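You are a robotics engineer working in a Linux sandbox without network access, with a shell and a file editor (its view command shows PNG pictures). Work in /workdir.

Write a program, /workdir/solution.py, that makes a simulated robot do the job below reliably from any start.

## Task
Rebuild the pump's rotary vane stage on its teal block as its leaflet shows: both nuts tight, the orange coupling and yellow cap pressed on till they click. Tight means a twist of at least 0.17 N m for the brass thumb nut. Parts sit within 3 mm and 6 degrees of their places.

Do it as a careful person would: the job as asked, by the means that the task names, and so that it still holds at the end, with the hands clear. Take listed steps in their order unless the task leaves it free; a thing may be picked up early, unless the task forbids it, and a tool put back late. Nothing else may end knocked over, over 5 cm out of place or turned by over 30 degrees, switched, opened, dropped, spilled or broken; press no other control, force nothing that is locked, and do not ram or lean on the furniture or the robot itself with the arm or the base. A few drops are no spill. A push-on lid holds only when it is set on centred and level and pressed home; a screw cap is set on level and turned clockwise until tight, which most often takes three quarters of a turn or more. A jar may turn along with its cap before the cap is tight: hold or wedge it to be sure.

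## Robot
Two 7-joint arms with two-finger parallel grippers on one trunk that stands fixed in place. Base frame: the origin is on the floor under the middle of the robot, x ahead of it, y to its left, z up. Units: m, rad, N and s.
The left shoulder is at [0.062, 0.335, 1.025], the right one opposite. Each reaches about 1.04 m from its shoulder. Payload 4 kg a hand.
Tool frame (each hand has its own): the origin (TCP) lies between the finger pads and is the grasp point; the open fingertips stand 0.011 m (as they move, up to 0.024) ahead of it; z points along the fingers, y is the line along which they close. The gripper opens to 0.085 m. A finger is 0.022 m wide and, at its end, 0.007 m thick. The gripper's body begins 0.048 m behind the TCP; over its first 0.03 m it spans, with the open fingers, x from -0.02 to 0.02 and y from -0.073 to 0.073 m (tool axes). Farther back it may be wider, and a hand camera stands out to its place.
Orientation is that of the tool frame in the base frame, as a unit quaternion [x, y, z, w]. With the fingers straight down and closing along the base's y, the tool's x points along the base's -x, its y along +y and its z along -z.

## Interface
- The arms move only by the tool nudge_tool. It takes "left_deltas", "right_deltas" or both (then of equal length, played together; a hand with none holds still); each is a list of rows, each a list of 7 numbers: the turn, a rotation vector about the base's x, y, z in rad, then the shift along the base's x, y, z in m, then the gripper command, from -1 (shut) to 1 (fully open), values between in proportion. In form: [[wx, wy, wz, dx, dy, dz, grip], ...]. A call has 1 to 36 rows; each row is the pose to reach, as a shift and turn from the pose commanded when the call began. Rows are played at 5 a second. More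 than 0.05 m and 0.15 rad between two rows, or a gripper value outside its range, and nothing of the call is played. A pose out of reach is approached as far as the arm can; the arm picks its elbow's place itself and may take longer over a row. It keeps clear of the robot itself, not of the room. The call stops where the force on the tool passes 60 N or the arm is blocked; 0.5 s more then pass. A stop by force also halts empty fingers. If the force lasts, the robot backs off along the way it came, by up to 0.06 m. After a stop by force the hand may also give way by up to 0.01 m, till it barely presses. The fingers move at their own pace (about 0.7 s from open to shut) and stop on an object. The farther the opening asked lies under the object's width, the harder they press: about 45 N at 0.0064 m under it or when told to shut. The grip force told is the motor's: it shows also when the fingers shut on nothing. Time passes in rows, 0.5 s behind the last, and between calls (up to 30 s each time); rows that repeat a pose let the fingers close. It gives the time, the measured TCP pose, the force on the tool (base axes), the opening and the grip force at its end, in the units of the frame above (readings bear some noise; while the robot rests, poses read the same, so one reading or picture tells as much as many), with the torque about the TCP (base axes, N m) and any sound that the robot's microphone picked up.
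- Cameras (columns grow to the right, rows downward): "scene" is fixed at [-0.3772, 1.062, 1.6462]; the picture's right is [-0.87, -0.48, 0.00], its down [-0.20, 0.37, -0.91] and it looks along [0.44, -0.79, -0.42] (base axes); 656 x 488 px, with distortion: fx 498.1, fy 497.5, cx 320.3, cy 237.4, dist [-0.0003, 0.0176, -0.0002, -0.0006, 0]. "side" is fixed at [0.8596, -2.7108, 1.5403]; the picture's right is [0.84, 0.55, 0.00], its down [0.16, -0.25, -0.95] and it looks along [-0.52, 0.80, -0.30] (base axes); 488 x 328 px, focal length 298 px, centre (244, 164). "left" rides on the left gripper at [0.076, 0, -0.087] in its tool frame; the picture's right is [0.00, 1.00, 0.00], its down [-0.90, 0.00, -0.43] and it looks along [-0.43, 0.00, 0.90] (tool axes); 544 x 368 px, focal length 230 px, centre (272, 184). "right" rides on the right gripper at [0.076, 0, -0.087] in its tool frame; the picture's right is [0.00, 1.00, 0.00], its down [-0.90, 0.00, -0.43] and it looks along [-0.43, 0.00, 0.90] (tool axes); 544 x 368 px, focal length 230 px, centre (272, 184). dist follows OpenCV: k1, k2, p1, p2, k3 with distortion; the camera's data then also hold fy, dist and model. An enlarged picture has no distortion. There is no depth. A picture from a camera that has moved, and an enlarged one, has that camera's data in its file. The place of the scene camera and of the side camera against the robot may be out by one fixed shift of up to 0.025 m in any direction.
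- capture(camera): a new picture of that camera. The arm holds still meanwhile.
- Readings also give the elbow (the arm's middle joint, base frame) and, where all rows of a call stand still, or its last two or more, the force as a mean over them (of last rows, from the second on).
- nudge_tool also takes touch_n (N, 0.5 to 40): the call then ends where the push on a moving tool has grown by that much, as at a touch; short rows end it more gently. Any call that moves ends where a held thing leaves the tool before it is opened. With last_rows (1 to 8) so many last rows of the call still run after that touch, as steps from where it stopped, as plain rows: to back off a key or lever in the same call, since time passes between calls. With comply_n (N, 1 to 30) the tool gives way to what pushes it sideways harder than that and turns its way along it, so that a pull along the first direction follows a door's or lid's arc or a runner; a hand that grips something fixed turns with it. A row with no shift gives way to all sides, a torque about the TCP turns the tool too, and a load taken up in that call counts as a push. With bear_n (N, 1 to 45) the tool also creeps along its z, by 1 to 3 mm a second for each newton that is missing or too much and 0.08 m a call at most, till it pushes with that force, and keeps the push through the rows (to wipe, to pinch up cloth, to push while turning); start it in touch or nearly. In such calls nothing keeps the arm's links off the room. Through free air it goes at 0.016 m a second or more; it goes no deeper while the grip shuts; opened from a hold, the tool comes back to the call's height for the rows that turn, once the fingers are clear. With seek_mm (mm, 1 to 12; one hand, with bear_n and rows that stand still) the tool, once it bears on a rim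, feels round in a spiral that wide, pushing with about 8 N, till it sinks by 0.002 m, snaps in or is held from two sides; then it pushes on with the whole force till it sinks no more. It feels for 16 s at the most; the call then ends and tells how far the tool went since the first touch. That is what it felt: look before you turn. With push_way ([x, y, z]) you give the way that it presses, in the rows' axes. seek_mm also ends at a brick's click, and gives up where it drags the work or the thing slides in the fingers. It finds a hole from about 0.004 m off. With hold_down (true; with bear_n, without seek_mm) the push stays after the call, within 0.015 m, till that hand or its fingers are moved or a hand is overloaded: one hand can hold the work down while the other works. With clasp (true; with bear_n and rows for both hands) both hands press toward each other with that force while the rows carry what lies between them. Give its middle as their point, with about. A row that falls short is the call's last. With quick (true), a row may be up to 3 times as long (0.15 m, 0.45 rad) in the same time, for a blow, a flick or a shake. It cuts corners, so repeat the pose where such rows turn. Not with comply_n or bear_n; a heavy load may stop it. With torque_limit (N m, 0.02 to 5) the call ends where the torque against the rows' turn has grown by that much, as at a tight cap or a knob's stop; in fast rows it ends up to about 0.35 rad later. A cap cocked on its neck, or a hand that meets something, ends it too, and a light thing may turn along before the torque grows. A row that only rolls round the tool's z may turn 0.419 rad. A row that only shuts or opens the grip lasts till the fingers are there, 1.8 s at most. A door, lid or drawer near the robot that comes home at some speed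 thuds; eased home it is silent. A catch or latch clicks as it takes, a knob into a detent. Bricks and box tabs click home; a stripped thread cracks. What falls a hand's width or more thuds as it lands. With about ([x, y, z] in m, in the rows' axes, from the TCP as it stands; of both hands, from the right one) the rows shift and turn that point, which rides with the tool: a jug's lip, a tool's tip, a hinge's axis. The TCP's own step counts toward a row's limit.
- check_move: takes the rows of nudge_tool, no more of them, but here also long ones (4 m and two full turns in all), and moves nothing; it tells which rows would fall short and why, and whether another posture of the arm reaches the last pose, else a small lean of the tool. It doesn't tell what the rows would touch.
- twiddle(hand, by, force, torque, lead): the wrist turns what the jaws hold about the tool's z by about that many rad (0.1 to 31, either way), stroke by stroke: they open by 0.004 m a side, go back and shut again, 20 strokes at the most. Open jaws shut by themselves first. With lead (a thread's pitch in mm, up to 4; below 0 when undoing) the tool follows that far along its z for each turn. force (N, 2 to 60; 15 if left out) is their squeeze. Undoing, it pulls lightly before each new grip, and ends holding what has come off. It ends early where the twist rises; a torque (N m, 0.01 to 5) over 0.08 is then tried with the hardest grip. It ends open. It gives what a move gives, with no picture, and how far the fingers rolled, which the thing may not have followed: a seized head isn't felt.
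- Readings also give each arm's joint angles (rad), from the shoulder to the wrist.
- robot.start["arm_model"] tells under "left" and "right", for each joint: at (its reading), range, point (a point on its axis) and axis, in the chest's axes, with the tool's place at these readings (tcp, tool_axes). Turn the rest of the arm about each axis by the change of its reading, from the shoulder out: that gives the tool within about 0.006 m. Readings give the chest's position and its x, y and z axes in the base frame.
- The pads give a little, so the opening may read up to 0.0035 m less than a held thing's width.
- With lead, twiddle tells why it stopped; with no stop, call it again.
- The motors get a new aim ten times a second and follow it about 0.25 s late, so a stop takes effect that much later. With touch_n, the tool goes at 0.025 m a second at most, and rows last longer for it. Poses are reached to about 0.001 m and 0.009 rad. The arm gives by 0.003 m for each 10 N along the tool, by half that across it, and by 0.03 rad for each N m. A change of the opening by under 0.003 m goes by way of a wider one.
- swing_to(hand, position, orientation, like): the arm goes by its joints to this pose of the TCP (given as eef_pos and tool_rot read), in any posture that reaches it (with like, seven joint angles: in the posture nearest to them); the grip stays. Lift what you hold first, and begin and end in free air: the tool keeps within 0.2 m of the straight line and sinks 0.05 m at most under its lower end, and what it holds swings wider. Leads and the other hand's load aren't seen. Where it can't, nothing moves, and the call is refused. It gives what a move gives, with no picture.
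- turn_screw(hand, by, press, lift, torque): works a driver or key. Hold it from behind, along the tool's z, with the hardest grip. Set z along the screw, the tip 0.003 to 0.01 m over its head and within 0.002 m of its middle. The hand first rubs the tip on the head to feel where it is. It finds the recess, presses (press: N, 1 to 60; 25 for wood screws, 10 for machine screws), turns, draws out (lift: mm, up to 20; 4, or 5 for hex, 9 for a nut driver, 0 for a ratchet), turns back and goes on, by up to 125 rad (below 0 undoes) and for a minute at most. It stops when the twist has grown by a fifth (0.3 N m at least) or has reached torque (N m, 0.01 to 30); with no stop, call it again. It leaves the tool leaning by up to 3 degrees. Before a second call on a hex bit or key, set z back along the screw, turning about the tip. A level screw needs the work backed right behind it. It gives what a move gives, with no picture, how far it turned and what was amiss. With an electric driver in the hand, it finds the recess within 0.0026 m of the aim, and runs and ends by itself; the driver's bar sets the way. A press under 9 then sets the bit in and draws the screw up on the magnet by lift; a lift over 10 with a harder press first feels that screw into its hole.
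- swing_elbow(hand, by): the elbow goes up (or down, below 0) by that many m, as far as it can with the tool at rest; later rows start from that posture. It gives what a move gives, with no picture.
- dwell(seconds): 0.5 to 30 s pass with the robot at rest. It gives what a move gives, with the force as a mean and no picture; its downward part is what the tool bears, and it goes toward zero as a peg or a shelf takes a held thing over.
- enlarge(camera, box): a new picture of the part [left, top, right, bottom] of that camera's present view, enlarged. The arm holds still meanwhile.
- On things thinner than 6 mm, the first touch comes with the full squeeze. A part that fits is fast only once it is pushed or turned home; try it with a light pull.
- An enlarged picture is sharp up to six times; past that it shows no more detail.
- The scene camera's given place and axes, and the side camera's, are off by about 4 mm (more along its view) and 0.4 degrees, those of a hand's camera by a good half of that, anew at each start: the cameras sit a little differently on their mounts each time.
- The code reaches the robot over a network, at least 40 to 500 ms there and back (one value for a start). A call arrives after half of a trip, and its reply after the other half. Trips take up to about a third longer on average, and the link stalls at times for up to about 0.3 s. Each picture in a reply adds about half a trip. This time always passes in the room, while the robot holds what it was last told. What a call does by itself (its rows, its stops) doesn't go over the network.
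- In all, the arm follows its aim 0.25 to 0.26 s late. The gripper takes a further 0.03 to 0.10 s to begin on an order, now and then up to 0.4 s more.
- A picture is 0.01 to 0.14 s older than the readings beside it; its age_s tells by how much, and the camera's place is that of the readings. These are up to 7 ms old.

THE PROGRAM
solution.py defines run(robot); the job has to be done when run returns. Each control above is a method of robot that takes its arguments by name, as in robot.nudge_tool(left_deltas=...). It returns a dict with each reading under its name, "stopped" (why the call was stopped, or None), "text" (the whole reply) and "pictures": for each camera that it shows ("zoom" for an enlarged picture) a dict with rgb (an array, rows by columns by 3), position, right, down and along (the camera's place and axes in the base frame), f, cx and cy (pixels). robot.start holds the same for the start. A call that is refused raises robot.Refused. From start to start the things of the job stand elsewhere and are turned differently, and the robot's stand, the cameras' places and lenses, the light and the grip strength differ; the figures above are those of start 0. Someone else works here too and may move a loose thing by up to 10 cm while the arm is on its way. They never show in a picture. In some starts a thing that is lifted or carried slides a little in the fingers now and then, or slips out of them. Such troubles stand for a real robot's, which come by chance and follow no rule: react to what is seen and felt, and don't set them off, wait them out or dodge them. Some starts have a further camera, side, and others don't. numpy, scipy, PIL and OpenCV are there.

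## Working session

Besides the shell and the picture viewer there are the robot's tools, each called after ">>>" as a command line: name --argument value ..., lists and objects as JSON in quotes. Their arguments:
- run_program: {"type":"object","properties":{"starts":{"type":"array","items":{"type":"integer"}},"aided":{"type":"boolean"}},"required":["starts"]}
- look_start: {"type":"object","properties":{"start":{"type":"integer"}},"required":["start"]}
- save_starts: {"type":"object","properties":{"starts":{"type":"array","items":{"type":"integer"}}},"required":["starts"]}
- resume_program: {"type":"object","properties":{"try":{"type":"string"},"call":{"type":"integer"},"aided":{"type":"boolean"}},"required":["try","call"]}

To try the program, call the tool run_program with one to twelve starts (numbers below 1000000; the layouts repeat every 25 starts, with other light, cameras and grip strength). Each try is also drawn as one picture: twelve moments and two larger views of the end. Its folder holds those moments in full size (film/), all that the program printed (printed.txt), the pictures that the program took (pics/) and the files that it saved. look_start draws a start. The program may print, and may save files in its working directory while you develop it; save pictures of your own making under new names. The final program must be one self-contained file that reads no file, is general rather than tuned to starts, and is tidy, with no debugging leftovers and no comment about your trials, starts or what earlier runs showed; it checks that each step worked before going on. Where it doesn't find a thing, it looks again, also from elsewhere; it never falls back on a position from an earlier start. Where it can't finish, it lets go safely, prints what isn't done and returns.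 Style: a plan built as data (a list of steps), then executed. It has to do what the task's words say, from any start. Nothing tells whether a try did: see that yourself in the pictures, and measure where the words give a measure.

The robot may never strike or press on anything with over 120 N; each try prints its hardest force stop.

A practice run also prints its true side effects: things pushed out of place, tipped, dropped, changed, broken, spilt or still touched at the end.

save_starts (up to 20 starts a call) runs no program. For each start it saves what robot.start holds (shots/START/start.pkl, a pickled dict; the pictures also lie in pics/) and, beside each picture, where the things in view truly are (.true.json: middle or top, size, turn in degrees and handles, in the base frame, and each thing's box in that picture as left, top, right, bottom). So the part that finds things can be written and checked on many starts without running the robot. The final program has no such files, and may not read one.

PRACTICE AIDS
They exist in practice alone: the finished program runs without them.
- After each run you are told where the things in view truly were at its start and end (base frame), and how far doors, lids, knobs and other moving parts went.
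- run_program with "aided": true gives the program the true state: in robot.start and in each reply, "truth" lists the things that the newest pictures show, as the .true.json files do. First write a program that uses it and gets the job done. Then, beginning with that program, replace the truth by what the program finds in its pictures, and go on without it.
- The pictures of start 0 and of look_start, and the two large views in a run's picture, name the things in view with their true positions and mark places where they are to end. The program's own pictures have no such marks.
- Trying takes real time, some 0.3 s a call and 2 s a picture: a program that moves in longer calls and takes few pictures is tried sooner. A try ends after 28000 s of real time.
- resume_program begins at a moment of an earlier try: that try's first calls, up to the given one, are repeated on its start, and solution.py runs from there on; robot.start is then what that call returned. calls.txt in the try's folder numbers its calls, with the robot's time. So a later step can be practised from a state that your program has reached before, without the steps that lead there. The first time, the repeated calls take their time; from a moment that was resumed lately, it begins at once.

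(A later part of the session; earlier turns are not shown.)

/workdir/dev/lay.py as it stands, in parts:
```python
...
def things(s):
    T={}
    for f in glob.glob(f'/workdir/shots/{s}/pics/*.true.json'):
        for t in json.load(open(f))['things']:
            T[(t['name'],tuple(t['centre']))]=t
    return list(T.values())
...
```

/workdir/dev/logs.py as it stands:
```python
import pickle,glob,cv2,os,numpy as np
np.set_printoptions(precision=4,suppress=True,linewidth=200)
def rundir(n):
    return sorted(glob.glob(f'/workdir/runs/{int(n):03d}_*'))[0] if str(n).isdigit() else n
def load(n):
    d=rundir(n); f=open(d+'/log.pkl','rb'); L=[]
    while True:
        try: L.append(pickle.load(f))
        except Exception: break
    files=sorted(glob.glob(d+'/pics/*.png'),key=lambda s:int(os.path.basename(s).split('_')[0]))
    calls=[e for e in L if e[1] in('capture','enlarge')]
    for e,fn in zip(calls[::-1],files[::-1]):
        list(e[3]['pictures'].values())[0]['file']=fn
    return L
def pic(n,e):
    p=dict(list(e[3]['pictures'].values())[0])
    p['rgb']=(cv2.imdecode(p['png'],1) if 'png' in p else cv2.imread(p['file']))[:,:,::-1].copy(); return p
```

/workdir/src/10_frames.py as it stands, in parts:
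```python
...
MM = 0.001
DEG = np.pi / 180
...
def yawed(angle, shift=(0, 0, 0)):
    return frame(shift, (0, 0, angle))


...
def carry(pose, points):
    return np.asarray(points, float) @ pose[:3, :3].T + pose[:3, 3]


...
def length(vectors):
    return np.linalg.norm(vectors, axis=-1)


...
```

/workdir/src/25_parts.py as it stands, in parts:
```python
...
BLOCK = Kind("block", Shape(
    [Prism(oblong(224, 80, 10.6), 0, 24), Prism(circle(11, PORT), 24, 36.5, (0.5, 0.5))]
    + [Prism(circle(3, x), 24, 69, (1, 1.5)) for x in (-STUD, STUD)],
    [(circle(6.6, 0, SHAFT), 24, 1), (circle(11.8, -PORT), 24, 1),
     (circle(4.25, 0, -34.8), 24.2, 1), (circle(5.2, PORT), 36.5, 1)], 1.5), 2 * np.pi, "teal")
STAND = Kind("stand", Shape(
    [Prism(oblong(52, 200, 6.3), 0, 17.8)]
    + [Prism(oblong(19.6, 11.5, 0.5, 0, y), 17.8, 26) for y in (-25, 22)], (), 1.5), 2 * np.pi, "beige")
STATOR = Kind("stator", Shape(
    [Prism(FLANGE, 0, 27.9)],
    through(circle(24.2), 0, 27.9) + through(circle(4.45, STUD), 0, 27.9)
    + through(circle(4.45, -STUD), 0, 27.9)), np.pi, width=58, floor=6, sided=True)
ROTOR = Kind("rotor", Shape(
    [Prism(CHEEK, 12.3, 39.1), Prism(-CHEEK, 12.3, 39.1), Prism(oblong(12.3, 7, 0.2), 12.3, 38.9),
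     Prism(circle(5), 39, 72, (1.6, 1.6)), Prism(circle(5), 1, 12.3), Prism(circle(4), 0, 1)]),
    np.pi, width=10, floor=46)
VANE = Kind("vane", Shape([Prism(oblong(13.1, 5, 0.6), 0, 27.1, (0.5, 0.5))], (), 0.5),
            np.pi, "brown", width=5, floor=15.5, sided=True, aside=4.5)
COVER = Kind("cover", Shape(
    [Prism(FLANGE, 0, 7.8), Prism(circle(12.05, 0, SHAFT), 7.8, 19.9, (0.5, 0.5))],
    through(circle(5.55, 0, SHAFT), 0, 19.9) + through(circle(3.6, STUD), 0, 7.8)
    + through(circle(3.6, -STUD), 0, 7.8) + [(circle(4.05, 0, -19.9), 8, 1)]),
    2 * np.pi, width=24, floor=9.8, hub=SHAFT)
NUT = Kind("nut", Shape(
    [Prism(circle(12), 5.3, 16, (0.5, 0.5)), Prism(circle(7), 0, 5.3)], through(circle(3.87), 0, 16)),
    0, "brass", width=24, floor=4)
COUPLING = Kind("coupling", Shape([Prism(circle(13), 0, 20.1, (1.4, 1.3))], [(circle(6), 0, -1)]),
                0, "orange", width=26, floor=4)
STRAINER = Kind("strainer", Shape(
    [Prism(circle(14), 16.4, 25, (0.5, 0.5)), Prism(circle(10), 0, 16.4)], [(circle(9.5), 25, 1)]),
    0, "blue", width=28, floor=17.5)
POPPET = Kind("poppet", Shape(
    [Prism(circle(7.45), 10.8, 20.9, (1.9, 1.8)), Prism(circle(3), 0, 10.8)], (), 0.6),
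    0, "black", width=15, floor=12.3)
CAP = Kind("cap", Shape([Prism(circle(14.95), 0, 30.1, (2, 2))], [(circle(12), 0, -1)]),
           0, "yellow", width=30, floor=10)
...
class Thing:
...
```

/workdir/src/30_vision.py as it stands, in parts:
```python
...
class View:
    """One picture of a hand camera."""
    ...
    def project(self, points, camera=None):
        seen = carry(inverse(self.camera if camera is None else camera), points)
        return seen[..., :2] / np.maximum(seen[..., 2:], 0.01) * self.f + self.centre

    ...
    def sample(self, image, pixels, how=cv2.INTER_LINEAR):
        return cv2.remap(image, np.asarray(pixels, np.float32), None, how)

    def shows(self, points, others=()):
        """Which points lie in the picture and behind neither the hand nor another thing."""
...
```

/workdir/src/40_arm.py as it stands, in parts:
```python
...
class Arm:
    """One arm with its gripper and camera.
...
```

View /workdir/dev/m.png

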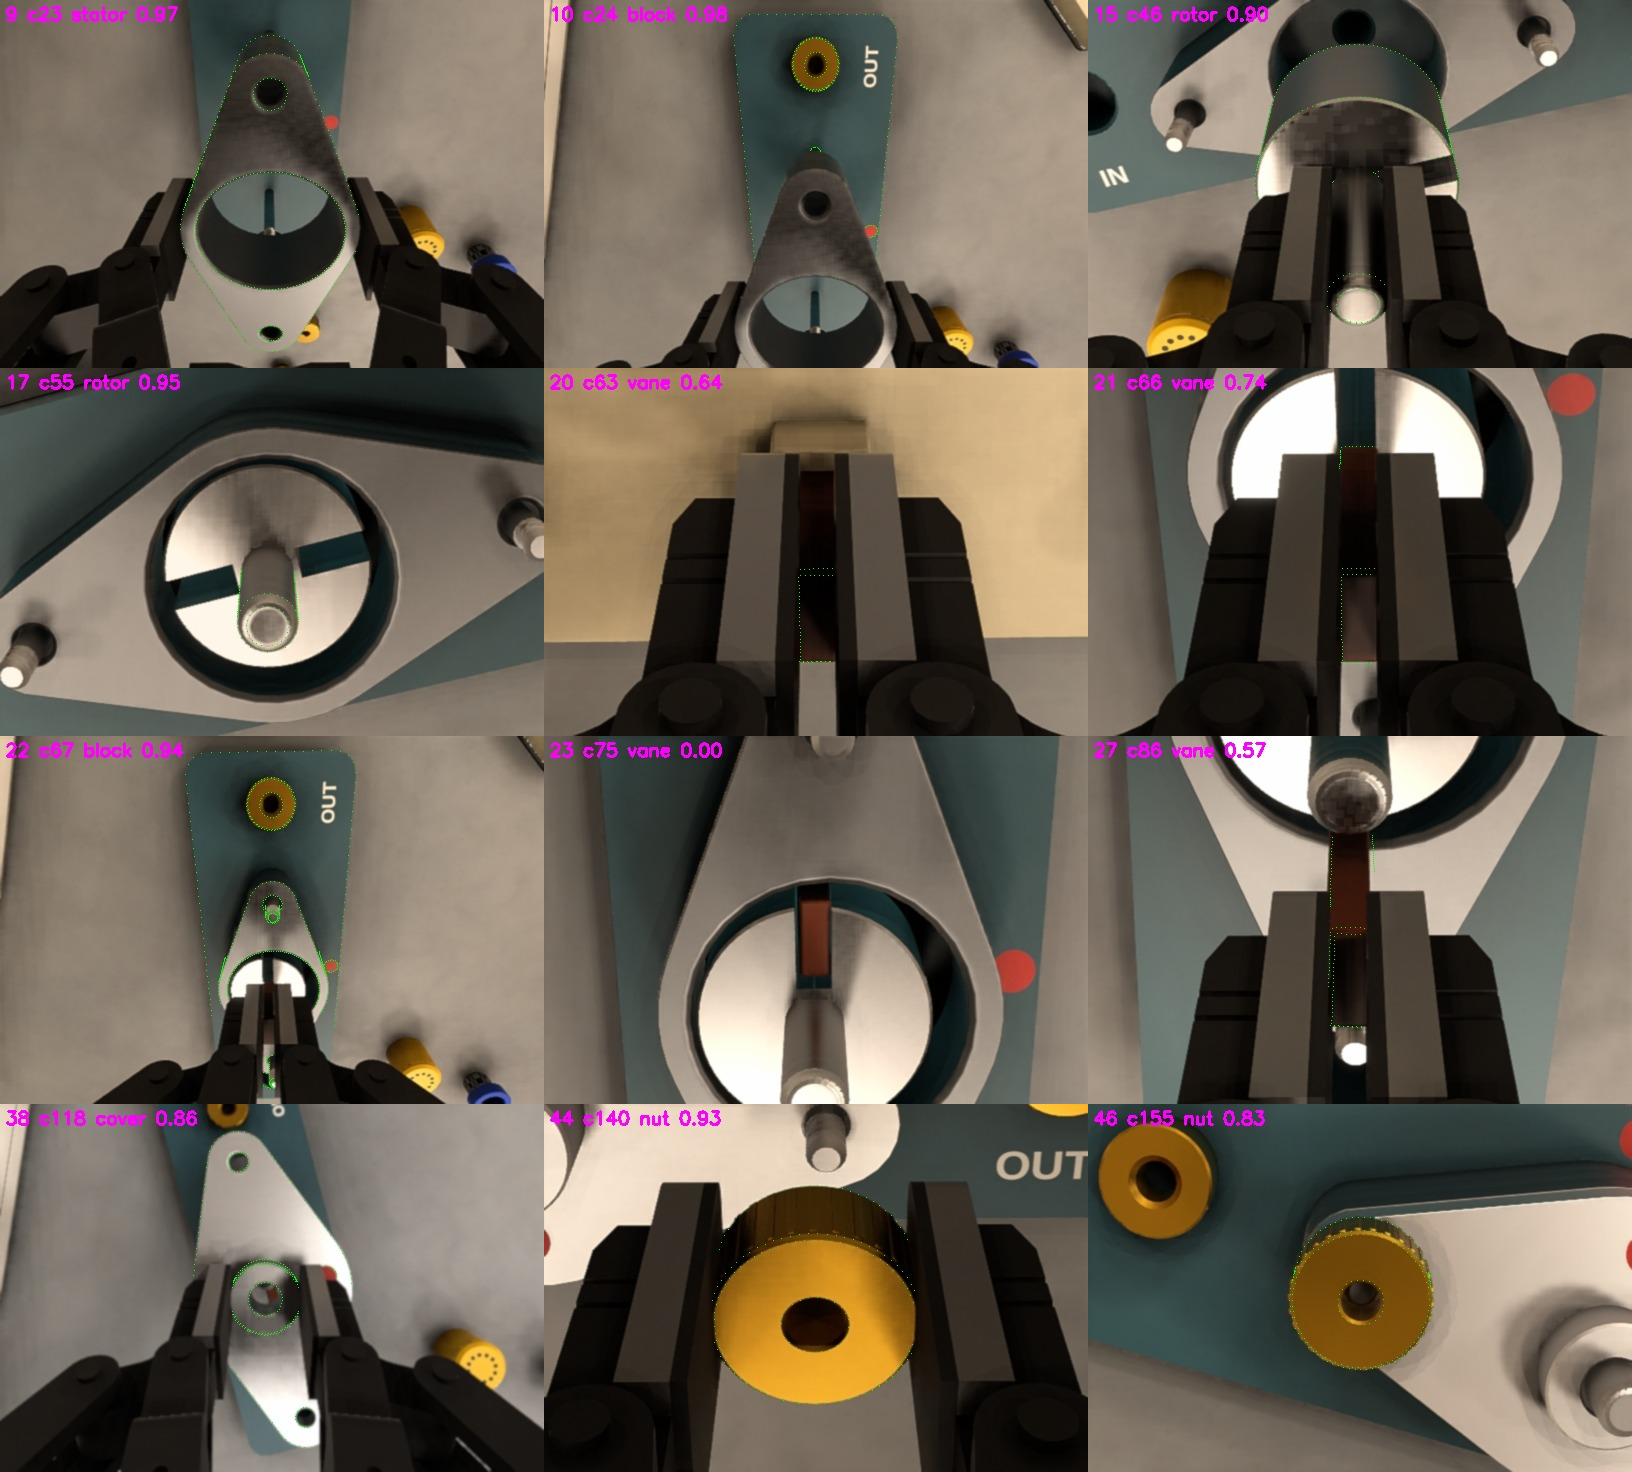

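```bash
cd /workdir; cat > dev/off.py <<'E'
import sys,glob,pickle,json; sys.path.insert(0,'/workdir/dev')
from logs import *
import types
M=types.ModuleType('sol'); sys.modules['sol']=M
exec(compile(''.join(open(f).read() for f in sorted(glob.glob('/workdir/src/*.py'))),'/workdir/dev/_all.py','exec'),M.__dict__)
open('/workdir/dev/_all.py','w').write(''.join(open(f).read() for f in sorted(glob.glob('/workdir/src/*.py'))))
globals().update({k:v for k,v in M.__dict__.items() if not k.startswith('__')})
NAMES={'pump block':BLOCK,'pump stator':STATOR,'slotted rotor':ROTOR,'pump vane':VANE,'stator cover':COVER,'inlet strainer':STRAINER,'exhaust poppet':POPPET,'brass thumb nut':NUT,'drive coupling':COUPLING,'exhaust cap':CAP,'rotor stand':STAND}
class Fake:
    def __init__(s,start): s.start=start
def start(s): return pickle.load(open(f'/workdir/shots/{s}/start.pkl','rb'))
def truths(s):
    from lay import things
    return [Thing(NAMES[t['name']],yawed(t['yaw']*DEG,(*t['centre'][:2],t['foot_top_z'][0]))) for t in things(s) if t['name'] in NAMES]
E
cat > dev/col.py <<'E'
from off import *
S={}
P={'block':(20,20,24),'stand':(18,-45,18),'nut':(7.5,0,16),'coupling':(0,0,20),'cap':(0,0,30),'strainer':(12,0,25),'vane':(0,0,25),'poppet':(0,0,20),'cover':(0,-20,8),'stator':(33,0,28),'rotor':(0,12,39)}
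for s in range(25):
    st=start(s)
    for h in('left','right'):
        arm=Arm(Fake(st),h); v=View(st['pictures'][h],arm)
        px=v.rgb.reshape(-1,3); hi=px.max(1); g=px[(hi>70)&(hi<235)&(px.min(1)>0.65*hi)]; w=np.median(g/g.mean(1,keepdims=True),0)
        S.setdefault('white',[]).append(w)
        hsv=cv2.cvtColor((v.rgb/w/255).astype(np.float32),cv2.COLOR_RGB2HSV)
        T=truths(s)
        for t in T:
            p=carry(t.pose,np.array([P[t.kind.name]])*MM)
            if v.shows(p)[0] and length(p[0]-v.eye)<0.5: S.setdefault(t.kind.name,[]).append(v.sample(hsv,v.project(p)[None],cv2.INTER_NEAREST)[0,0])
for k,v in S.items(): print(k,len(v),*[np.percentile(np.array(v)[:,i],[0,5,25,50,75,95,100]).round(2) for i in range(3)],sep='\n   ' if 0 else ' ')
E
python3 dev/col.py
```

```text
white 50 [0.97 0.98 1.01 1.03 1.06 1.09 1.13] [0.97 0.98 1.   1.01 1.01 1.02 1.02] [0.87 0.91 0.93 0.96 0.98 1.03 1.06]
stator 27 [  7.68  12.39  39.65 214.36 238.18 335.37 348.55] [0.01 0.01 0.01 0.02 0.03 0.04 0.06] [0.23 0.28 0.31 0.35 0.42 0.54 0.57]
cover 32 [  0.31   0.61   1.63   2.63 337.45 359.14 359.84] [0.   0.09 0.2  0.35 0.54 0.74 0.76] [0.49 0.52 0.63 0.74 0.79 0.87 1.05]
strainer 28 [227.43 227.6  228.33 229.07 229.89 231.35 231.8 ] [0.06 0.18 0.5  0.6  0.71 0.78 0.83] [0.38 0.39 0.52 0.61 0.74 0.84 0.89]
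nut 56 [35.13 38.66 39.45 40.79 43.85 55.66 63.34] [0.09 0.42 0.65 0.76 0.81 0.86 0.91] [0.41 0.44 0.48 0.59 0.84 0.94 1.  ]
cap 26 [43.64 44.08 46.1  47.95 52.33 56.96 60.9 ] [0.66 0.7  0.75 0.84 0.9  0.92 0.94] [0.7  0.79 0.89 0.92 0.94 1.   1.01]
poppet 19 [13.77 23.34 34.46 37.93 39.58 45.14 47.48] [0.06 0.1  0.18 0.3  0.33 0.43 0.53] [0.07 0.08 0.09 0.12 0.13 0.23 0.31]
coupling 20 [21.98 22.87 23.86 24.57 25.79 27.77 37.76] [0.58 0.6  0.77 0.87 0.91 0.91 0.91] [0.7  0.75 0.82 0.87 0.94 0.94 0.96]
block 31 [187.35 193.4  194.12 194.86 195.37 196.24 196.79] [0.23 0.31 0.42 0.43 0.46 0.47 0.48] [0.29 0.3  0.35 0.38 0.41 0.48 0.49]
rotor 10 [  9.02  16.1   27.19  29.91  34.98 213.3  356.84] [0.03 0.03 0.04 0.05 0.07 0.08 0.08] [0.24 0.27 0.34 0.37 0.42 0.49 0.51]
vane 32 [14.91 15.49 16.89 18.26 19.27 29.45 35.  ] [0.22 0.34 0.53 0.6  0.7  0.77 0.8 ] [0.16 0.24 0.31 0.36 0.41 0.58 0.78]
stand 12 [40.82 40.84 41.5  42.81 43.54 48.31 48.75] [0.16 0.16 0.2  0.21 0.21 0.22 0.23] [0.64 0.67 0.75 0.78 0.83 0.92 0.97]
```

```bash
cd /workdir && ls -la . src dev && cat src/10_frames.py src/20_shape.py src/25_parts.py
```

```text
.:
total 80
drwxr-xr-x  8 agent agent  4096 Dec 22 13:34 .
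drwxr-xr-x 22 root  root   4096 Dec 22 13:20 ..
drwxr-xr-x  2 agent agent  4096 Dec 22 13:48 dev
drwxr-xr-x  2 agent agent  4096 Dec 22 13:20 pics
drwxr-xr-x  8 agent agent  4096 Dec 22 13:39 runs
drwxr-xr-x 27 agent agent  4096 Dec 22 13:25 shots
-rw-r--r--  1 agent agent 45756 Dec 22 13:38 solution.py
drwxr-xr-x  2 agent agent  4096 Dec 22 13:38 src
drwxr-xr-x  3 agent agent  4096 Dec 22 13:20 start0

dev:
total 2516
drwxr-xr-x 2 agent agent    4096 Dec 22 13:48 .
drwxr-xr-x 8 agent agent    4096 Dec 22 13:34 ..
-rw-r--r-- 1 agent agent   42352 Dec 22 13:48 _all.py
-rw-r--r-- 1 agent agent    2673 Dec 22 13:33 ba.py
-rw-r--r-- 1 agent agent     184 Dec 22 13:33 cal5.npy
-rw-r--r-- 1 agent agent    1000 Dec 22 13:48 col.py
-rw-r--r-- 1 agent agent    1316 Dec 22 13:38 exp1.py
-rw-r--r-- 1 agent agent    2843 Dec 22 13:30 explib.py
-rw-r--r-- 1 agent agent    1155 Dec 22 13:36 fing.py
-rw-r--r-- 1 agent agent     444 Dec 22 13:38 fm.py
-rw-r--r-- 1 agent agent    1936 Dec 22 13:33 geo.py
-rw-r--r-- 1 agent agent    4292 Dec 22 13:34 geo2.py
-rw-r--r-- 1 agent agent    1388 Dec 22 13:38 hooks.py
-rw-r--r-- 1 agent agent     722 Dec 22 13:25 lay.py
-rw-r--r-- 1 agent agent     790 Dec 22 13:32 logs.py
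-rw-r--r-- 1 agent agent 2434472 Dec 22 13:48 m.png
-rw-r--r-- 1 agent agent     320 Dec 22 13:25 mont.py
-rw-r--r-- 1 agent agent    1015 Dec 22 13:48 off.py
-rw-r--r-- 1 agent agent     458 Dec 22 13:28 pm.py
-rw-r--r-- 1 agent agent     700 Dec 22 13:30 rec.py
-rw-r--r-- 1 agent agent    1186 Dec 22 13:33 rect.py
-rw-r--r-- 1 agent agent     469 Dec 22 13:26 stitch.py
-rw-r--r-- 1 agent agent     884 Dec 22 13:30 t1.py
-rw-r--r-- 1 agent agent     945 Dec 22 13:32 t2.py

src:
total 64
drwxr-xr-x 2 agent agent  4096 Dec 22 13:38 .
drwxr-xr-x 8 agent agent  4096 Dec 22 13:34 ..
-rw-r--r-- 1 agent agent  1891 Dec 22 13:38 10_frames.py
-rw-r--r-- 1 agent agent  5342 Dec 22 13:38 20_shape.py
-rw-r--r-- 1 agent agent  4929 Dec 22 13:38 25_parts.py
-rw-r--r-- 1 agent agent 10416 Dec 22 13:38 30_vision.py
-rw-r--r-- 1 agent agent  9403 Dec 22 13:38 40_arm.py
-rw-r--r-- 1 agent agent 10371 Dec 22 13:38 50_job.py
"""Rebuilds the pump's rotary vane stage on its block.

PLAN, at the end of this file, lists the leaflet's steps; run() carries them out. Things are
found by fitting their known shapes to the edges in the hand cameras' pictures. Poses are
4 x 4 matrices in the base frame; lengths are in metres unless they are marked as mm.
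"""
from dataclasses import dataclass, field
from functools import lru_cache
from itertools import product

import cv2
import numpy as np
from scipy.optimize import least_squares
from scipy.spatial import ConvexHull, cKDTree
from scipy.spatial.transform import Rotation

MM = 0.001
DEG = np.pi / 180
UP = np.array([0.0, 0.0, 1.0])


class Trouble(Exception):
    """Something did not go as it should; the message says what was seen or felt."""


# ---------------------------------------------------------------------------- frames

def frame(shift=(0, 0, 0), turn=(0, 0, 0)):
    pose = np.eye(4)
    pose[:3, :3] = cv2.Rodrigues(np.array(turn, float))[0]
    pose[:3, 3] = shift
    return pose


def yawed(angle, shift=(0, 0, 0)):
    return frame(shift, (0, 0, angle))


def raised(pose, height):
    return frame(UP * height) @ pose


def inverse(pose):
    back = np.eye(4)
    back[:3, :3] = pose[:3, :3].T
    back[:3, 3] = -pose[:3, :3].T @ pose[:3, 3]
    return back


def carry(pose, points):
    return np.asarray(points, float) @ pose[:3, :3].T + pose[:3, 3]


def turn_between(start, goal):
    return Rotation.from_matrix(goal[:3, :3] @ start[:3, :3].T).as_rotvec()


def bearing(vector):
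    return np.arctan2(vector[1], vector[0])


def tilt_of(pose):
    return np.arccos(np.clip(pose[2, 2], -1, 1))


def wrap(angle, period=2 * np.pi):
    return (angle + period / 2) % period - period / 2


def length(vectors):
    return np.linalg.norm(vectors, axis=-1)


def unit(vectors):
    return vectors / np.maximum(length(vectors), 1e-12)[..., None]


# ---------------------------------------------------------------------------- shapes (in mm)

def circle(radius, x=0.0, y=0.0, corners=64):
    angles = (np.arange(corners) + 0.5) * 2 * np.pi / corners
    return np.column_stack([x + radius * np.cos(angles), y + radius * np.sin(angles)])


def hull(*outlines):
    points = np.vstack(outlines)
    return points[ConvexHull(points).vertices]


def oblong(long, wide, radius, x=0.0, y=0.0):
    return hull(*[circle(radius, x + i * (long / 2 - radius), y + j * (wide / 2 - radius), 24)
                  for i in (-1, 1) for j in (-1, 1)])


def loop(outline, z, inset=0.0):
    """The outline, drawn in by inset and lifted to z, as points in metres."""
    along = unit(np.roll(outline, -1, 0) - outline)
    along = unit(along + np.roll(along, 1, 0))
    inward = np.column_stack([-along[:, 1], along[:, 0]])
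    return np.column_stack([outline + inset * inward, np.full(len(outline), z)]) * MM


def spaced(points, spacing):
    """Evenly spaced points round a closed loop, and the loop's direction at each."""
    closed = np.vstack([points, points[:1]])
    way = np.r_[0, np.cumsum(length(np.diff(closed, axis=0)))]
    count = int(max(24, min(way[-1] / spacing, 140)))
    at = (np.arange(count) + 0.5) * way[-1] / count
    ahead, behind = (np.column_stack([np.interp(at + d, way, c) for c in closed.T])
                     for d in (0.2 * MM, -0.2 * MM))
    return (ahead + behind) / 2, unit(ahead - behind)


class Convex:
    """The convex hull of some points, as the planes that bound it."""

    def __init__(self, corners):
        self.corners = np.asarray(corners, float)
        self.planes = np.unique(ConvexHull(self.corners).equations.round(7), axis=0)

    def outside(self, points):
        return (points @ self.planes[:, :3].T + self.planes[:, 3]).max(-1)

    def hides(self, points, eye, margin=-0.08 * MM):
        near = points @ self.planes[:, :3].T + self.planes[:, 3] - margin
        slope = (eye - points) @ self.planes[:, :3].T
        cross = -near / np.where(abs(slope) < 1e-12, 1e-12, slope)
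        enter = np.where(slope < 0, cross, 0).max(1)
        leave = np.where(slope >= 0, cross, 1).min(1)
        return np.maximum(enter, 0) < np.minimum(leave, 1)


class Prism(Convex):
    """An upright convex piece of a thing; bevel is the (width, height) of its top edge."""

    def __init__(self, outline, foot, top, bevel=None, drawn=True):
        shoulder = top - (bevel[1] if bevel else 0)
        self.wall = loop(outline, foot), loop(outline, shoulder)
        self.rims = [*self.wall] + ([loop(outline, top, bevel[0])] if bevel else [])
        self.drawn = drawn
        few = cv2.approxPolyDP(outline.astype(np.float32), 0.07, True)[:, 0]
        keep = cKDTree(outline).query(few)[1]
        super().__init__(np.vstack([rim[keep] for rim in self.rims]))

    def cloud(self):
        """Points all over the wall."""
        height = self.rims[-1][0, 2] - self.rims[0][0, 2]
        levels = np.linspace(0, height, 2 + int(height / 0.01))
        return (spaced(self.rims[0], 2 * MM)[0][::2, None] + levels[:, None] * UP).reshape(-1, 3)

    def flanks(self, eye, spacing):
        """Points on the two upright lines that bound the wall as seen from eye."""
        foot, top = self.wall
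        facing = np.cross(np.roll(foot, -1, 0) - foot, eye - foot)[:, 2] < 0
        ends = np.flatnonzero(facing != np.roll(facing, 1))
        rise = np.arange(spacing / 2, top[0, 2] - foot[0, 2], spacing)
        return (foot[ends, None] + rise[:, None] * UP).reshape(-1, 3)


class Shape:
    """A thing as convex pieces and as marks (outline, z, +1 if facing up else -1) on them."""

    def __init__(self, pieces, marks=(), spacing=1.0):
        self.pieces, self.spacing = pieces, spacing * MM
        lines = [(rim, 0) for piece in pieces if piece.drawn for rim in piece.rims]
        lines += [(loop(outline, z), facing) for outline, z, facing in marks]
        samples = [spaced(points, self.spacing) for points, _ in lines]
        self.points = np.vstack([points for points, _ in samples])
        self.along = np.vstack([along for _, along in samples])
        self.facing = np.concatenate([np.full(len(s[0]), f) for s, (_, f) in zip(samples, lines)])
        self.corners = np.vstack([piece.corners for piece in pieces])
        low, high = self.corners.min(0), self.corners.max(0)
        self.middle, self.size = (low + high) / 2, high - low
        self.radius = length(self.corners - self.middle).max()
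        self.cloud = np.vstack([piece.cloud() for piece in pieces])

    def hides(self, points, eye, margin=-0.08 * MM):
        return np.any([piece.hides(points, eye, margin) for piece in self.pieces], axis=0)

    def outside(self, points):
        return np.min([piece.outside(points) for piece in self.pieces], axis=0)

    def edges(self, eye):
        """The points and directions of the edges that show from eye (in the thing's frame)."""
        shown = self.facing * (eye[2] - self.points[:, 2]) >= 0
        flanks = np.vstack([piece.flanks(eye, self.spacing) for piece in self.pieces if piece.drawn])
        points = np.vstack([self.points[shown], flanks])
        along = np.vstack([self.along[shown], np.tile(UP, (len(flanks), 1))])
        clear = ~self.hides(points, eye)
        return points[clear], along[clear]


# ---------------------------------------------------------------------------- the kit (in mm)

STUD, PORT, SHAFT = 48.0, 90.0, 2.6     # studs and ports along the block, the shaft across it
FLANGE = hull(circle(29), circle(11, STUD), circle(11, -STUD))
ARC = np.linspace(np.arcsin(3 / 19.85), np.pi - np.arcsin(3 / 19.85), 28)
CHEEK = 19.85 * np.column_stack([np.cos(ARC), np.sin(ARC)])


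def through(outline, foot, top):
    return [(outline, foot, -1), (outline, top, 1)]


@dataclass(eq=False)
class Kind:
    name: str
    shape: Shape
    period: float           # the turn after which it looks the same again; 0 if it is round
    colour: str = ""
    width: float = 0.0      # mm across the place where it is gripped
    floor: float = 0.0      # mm above its foot down to which the fingers may reach
    sided: bool = False     # the fingers must close along its own y
    aside: float = 0.0      # mm along its own x by which the fingers stand off its middle
    hub: float = 0.0        # mm along its own y to the axis of the place where it is gripped


BLOCK = Kind("block", Shape(
    [Prism(oblong(224, 80, 10.6), 0, 24), Prism(circle(11, PORT), 24, 36.5, (0.5, 0.5))]
    + [Prism(circle(3, x), 24, 69, (1, 1.5)) for x in (-STUD, STUD)],
    [(circle(6.6, 0, SHAFT), 24, 1), (circle(11.8, -PORT), 24, 1),
     (circle(4.25, 0, -34.8), 24.2, 1), (circle(5.2, PORT), 36.5, 1)], 1.5), 2 * np.pi, "teal")
STAND = Kind("stand", Shape(
    [Prism(oblong(52, 200, 6.3), 0, 17.8)]
    + [Prism(oblong(19.6, 11.5, 0.5, 0, y), 17.8, 26) for y in (-25, 22)], (), 1.5), 2 * np.pi, "beige")
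STATOR = Kind("stator", Shape(
    [Prism(FLANGE, 0, 27.9)],
    through(circle(24.2), 0, 27.9) + through(circle(4.45, STUD), 0, 27.9)
    + through(circle(4.45, -STUD), 0, 27.9)), np.pi, width=58, floor=6, sided=True)
ROTOR = Kind("rotor", Shape(
    [Prism(CHEEK, 12.3, 39.1), Prism(-CHEEK, 12.3, 39.1), Prism(oblong(12.3, 7, 0.2), 12.3, 38.9),
     Prism(circle(5), 39, 72, (1.6, 1.6)), Prism(circle(5), 1, 12.3), Prism(circle(4), 0, 1)]),
    np.pi, width=10, floor=46)
VANE = Kind("vane", Shape([Prism(oblong(13.1, 5, 0.6), 0, 27.1, (0.5, 0.5))], (), 0.5),
            np.pi, "brown", width=5, floor=15.5, sided=True, aside=4.5)
COVER = Kind("cover", Shape(
    [Prism(FLANGE, 0, 7.8), Prism(circle(12.05, 0, SHAFT), 7.8, 19.9, (0.5, 0.5))],
    through(circle(5.55, 0, SHAFT), 0, 19.9) + through(circle(3.6, STUD), 0, 7.8)
    + through(circle(3.6, -STUD), 0, 7.8) + [(circle(4.05, 0, -19.9), 8, 1)]),
    2 * np.pi, width=24, floor=9.8, hub=SHAFT)
NUT = Kind("nut", Shape(
    [Prism(circle(12), 5.3, 16, (0.5, 0.5)), Prism(circle(7), 0, 5.3)], through(circle(3.87), 0, 16)),
    0, "brass", width=24, floor=4)
COUPLING = Kind("coupling", Shape([Prism(circle(13), 0, 20.1, (1.4, 1.3))], [(circle(6), 0, -1)]),
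                0, "orange", width=26, floor=4)
STRAINER = Kind("strainer", Shape(
    [Prism(circle(14), 16.4, 25, (0.5, 0.5)), Prism(circle(10), 0, 16.4)], [(circle(9.5), 25, 1)]),
    0, "blue", width=28, floor=17.5)
POPPET = Kind("poppet", Shape(
    [Prism(circle(7.45), 10.8, 20.9, (1.9, 1.8)), Prism(circle(3), 0, 10.8)], (), 0.6),
    0, "black", width=15, floor=12.3)
CAP = Kind("cap", Shape([Prism(circle(14.95), 0, 30.1, (2, 2))], [(circle(12), 0, -1)]),
           0, "yellow", width=30, floor=10)


@dataclass(eq=False)
class Thing:
    kind: Kind
    pose: np.ndarray = None
    fitted: bool = False

    @property
    def middle(self):
        return carry(self.pose, self.kind.shape.middle)

    def hides(self, points, eye, margin=-0.08 * MM):
        back = inverse(self.pose)
        return self.kind.shape.hides(carry(back, points), carry(back, eye), margin)


# ---------------------------------------------------------------------------- the hand

CAMERA = frame((0.076, 0, -0.087), (0, -25.5 * DEG, 0)) @ yawed(90 * DEG)
WIDEST = 0.085


def fingertip(width):
    """How far the fingertips stand ahead of the TCP at this opening."""
    return np.sqrt(0.05715 ** 2 - (width / 2 - 0.0053) ** 2) - 0.0328


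@lru_cache(maxsize=None)
def hand_pieces(width_mm):
    """The fingers, their links, the body and the camera as convex pieces in the tool frame."""
    half, tip = width_mm / 2, fingertip(width_mm * MM) / MM
    sections = [
        (11, [(half, tip), (half + 7.5, tip), (half, tip - 38), (half + 7.5, tip - 38)]),
        (8, [(half + 7, tip - 2), (half + 14, tip - 14), (half + 7, tip - 40), (half + 20, tip - 40)]),
        (19.5, [(half + 1, tip - 42), (half + 14, tip - 39), (half + 32, tip - 53), (6, -84), (70, -82)])]
    pieces = [[(x, side * y, z) for x in (-depth, depth) for y, z in outline]
              for depth, outline in sections for side in (-1, 1)]
    pieces.append([(x, y, z) for x, y in circle(40, corners=8) for z in (-68, -300)])
    pieces.append(list(product((40, 95), (-25, 25), (-90, -125))))
    return [Convex(np.array(corners) * MM) for corners in pieces]
```

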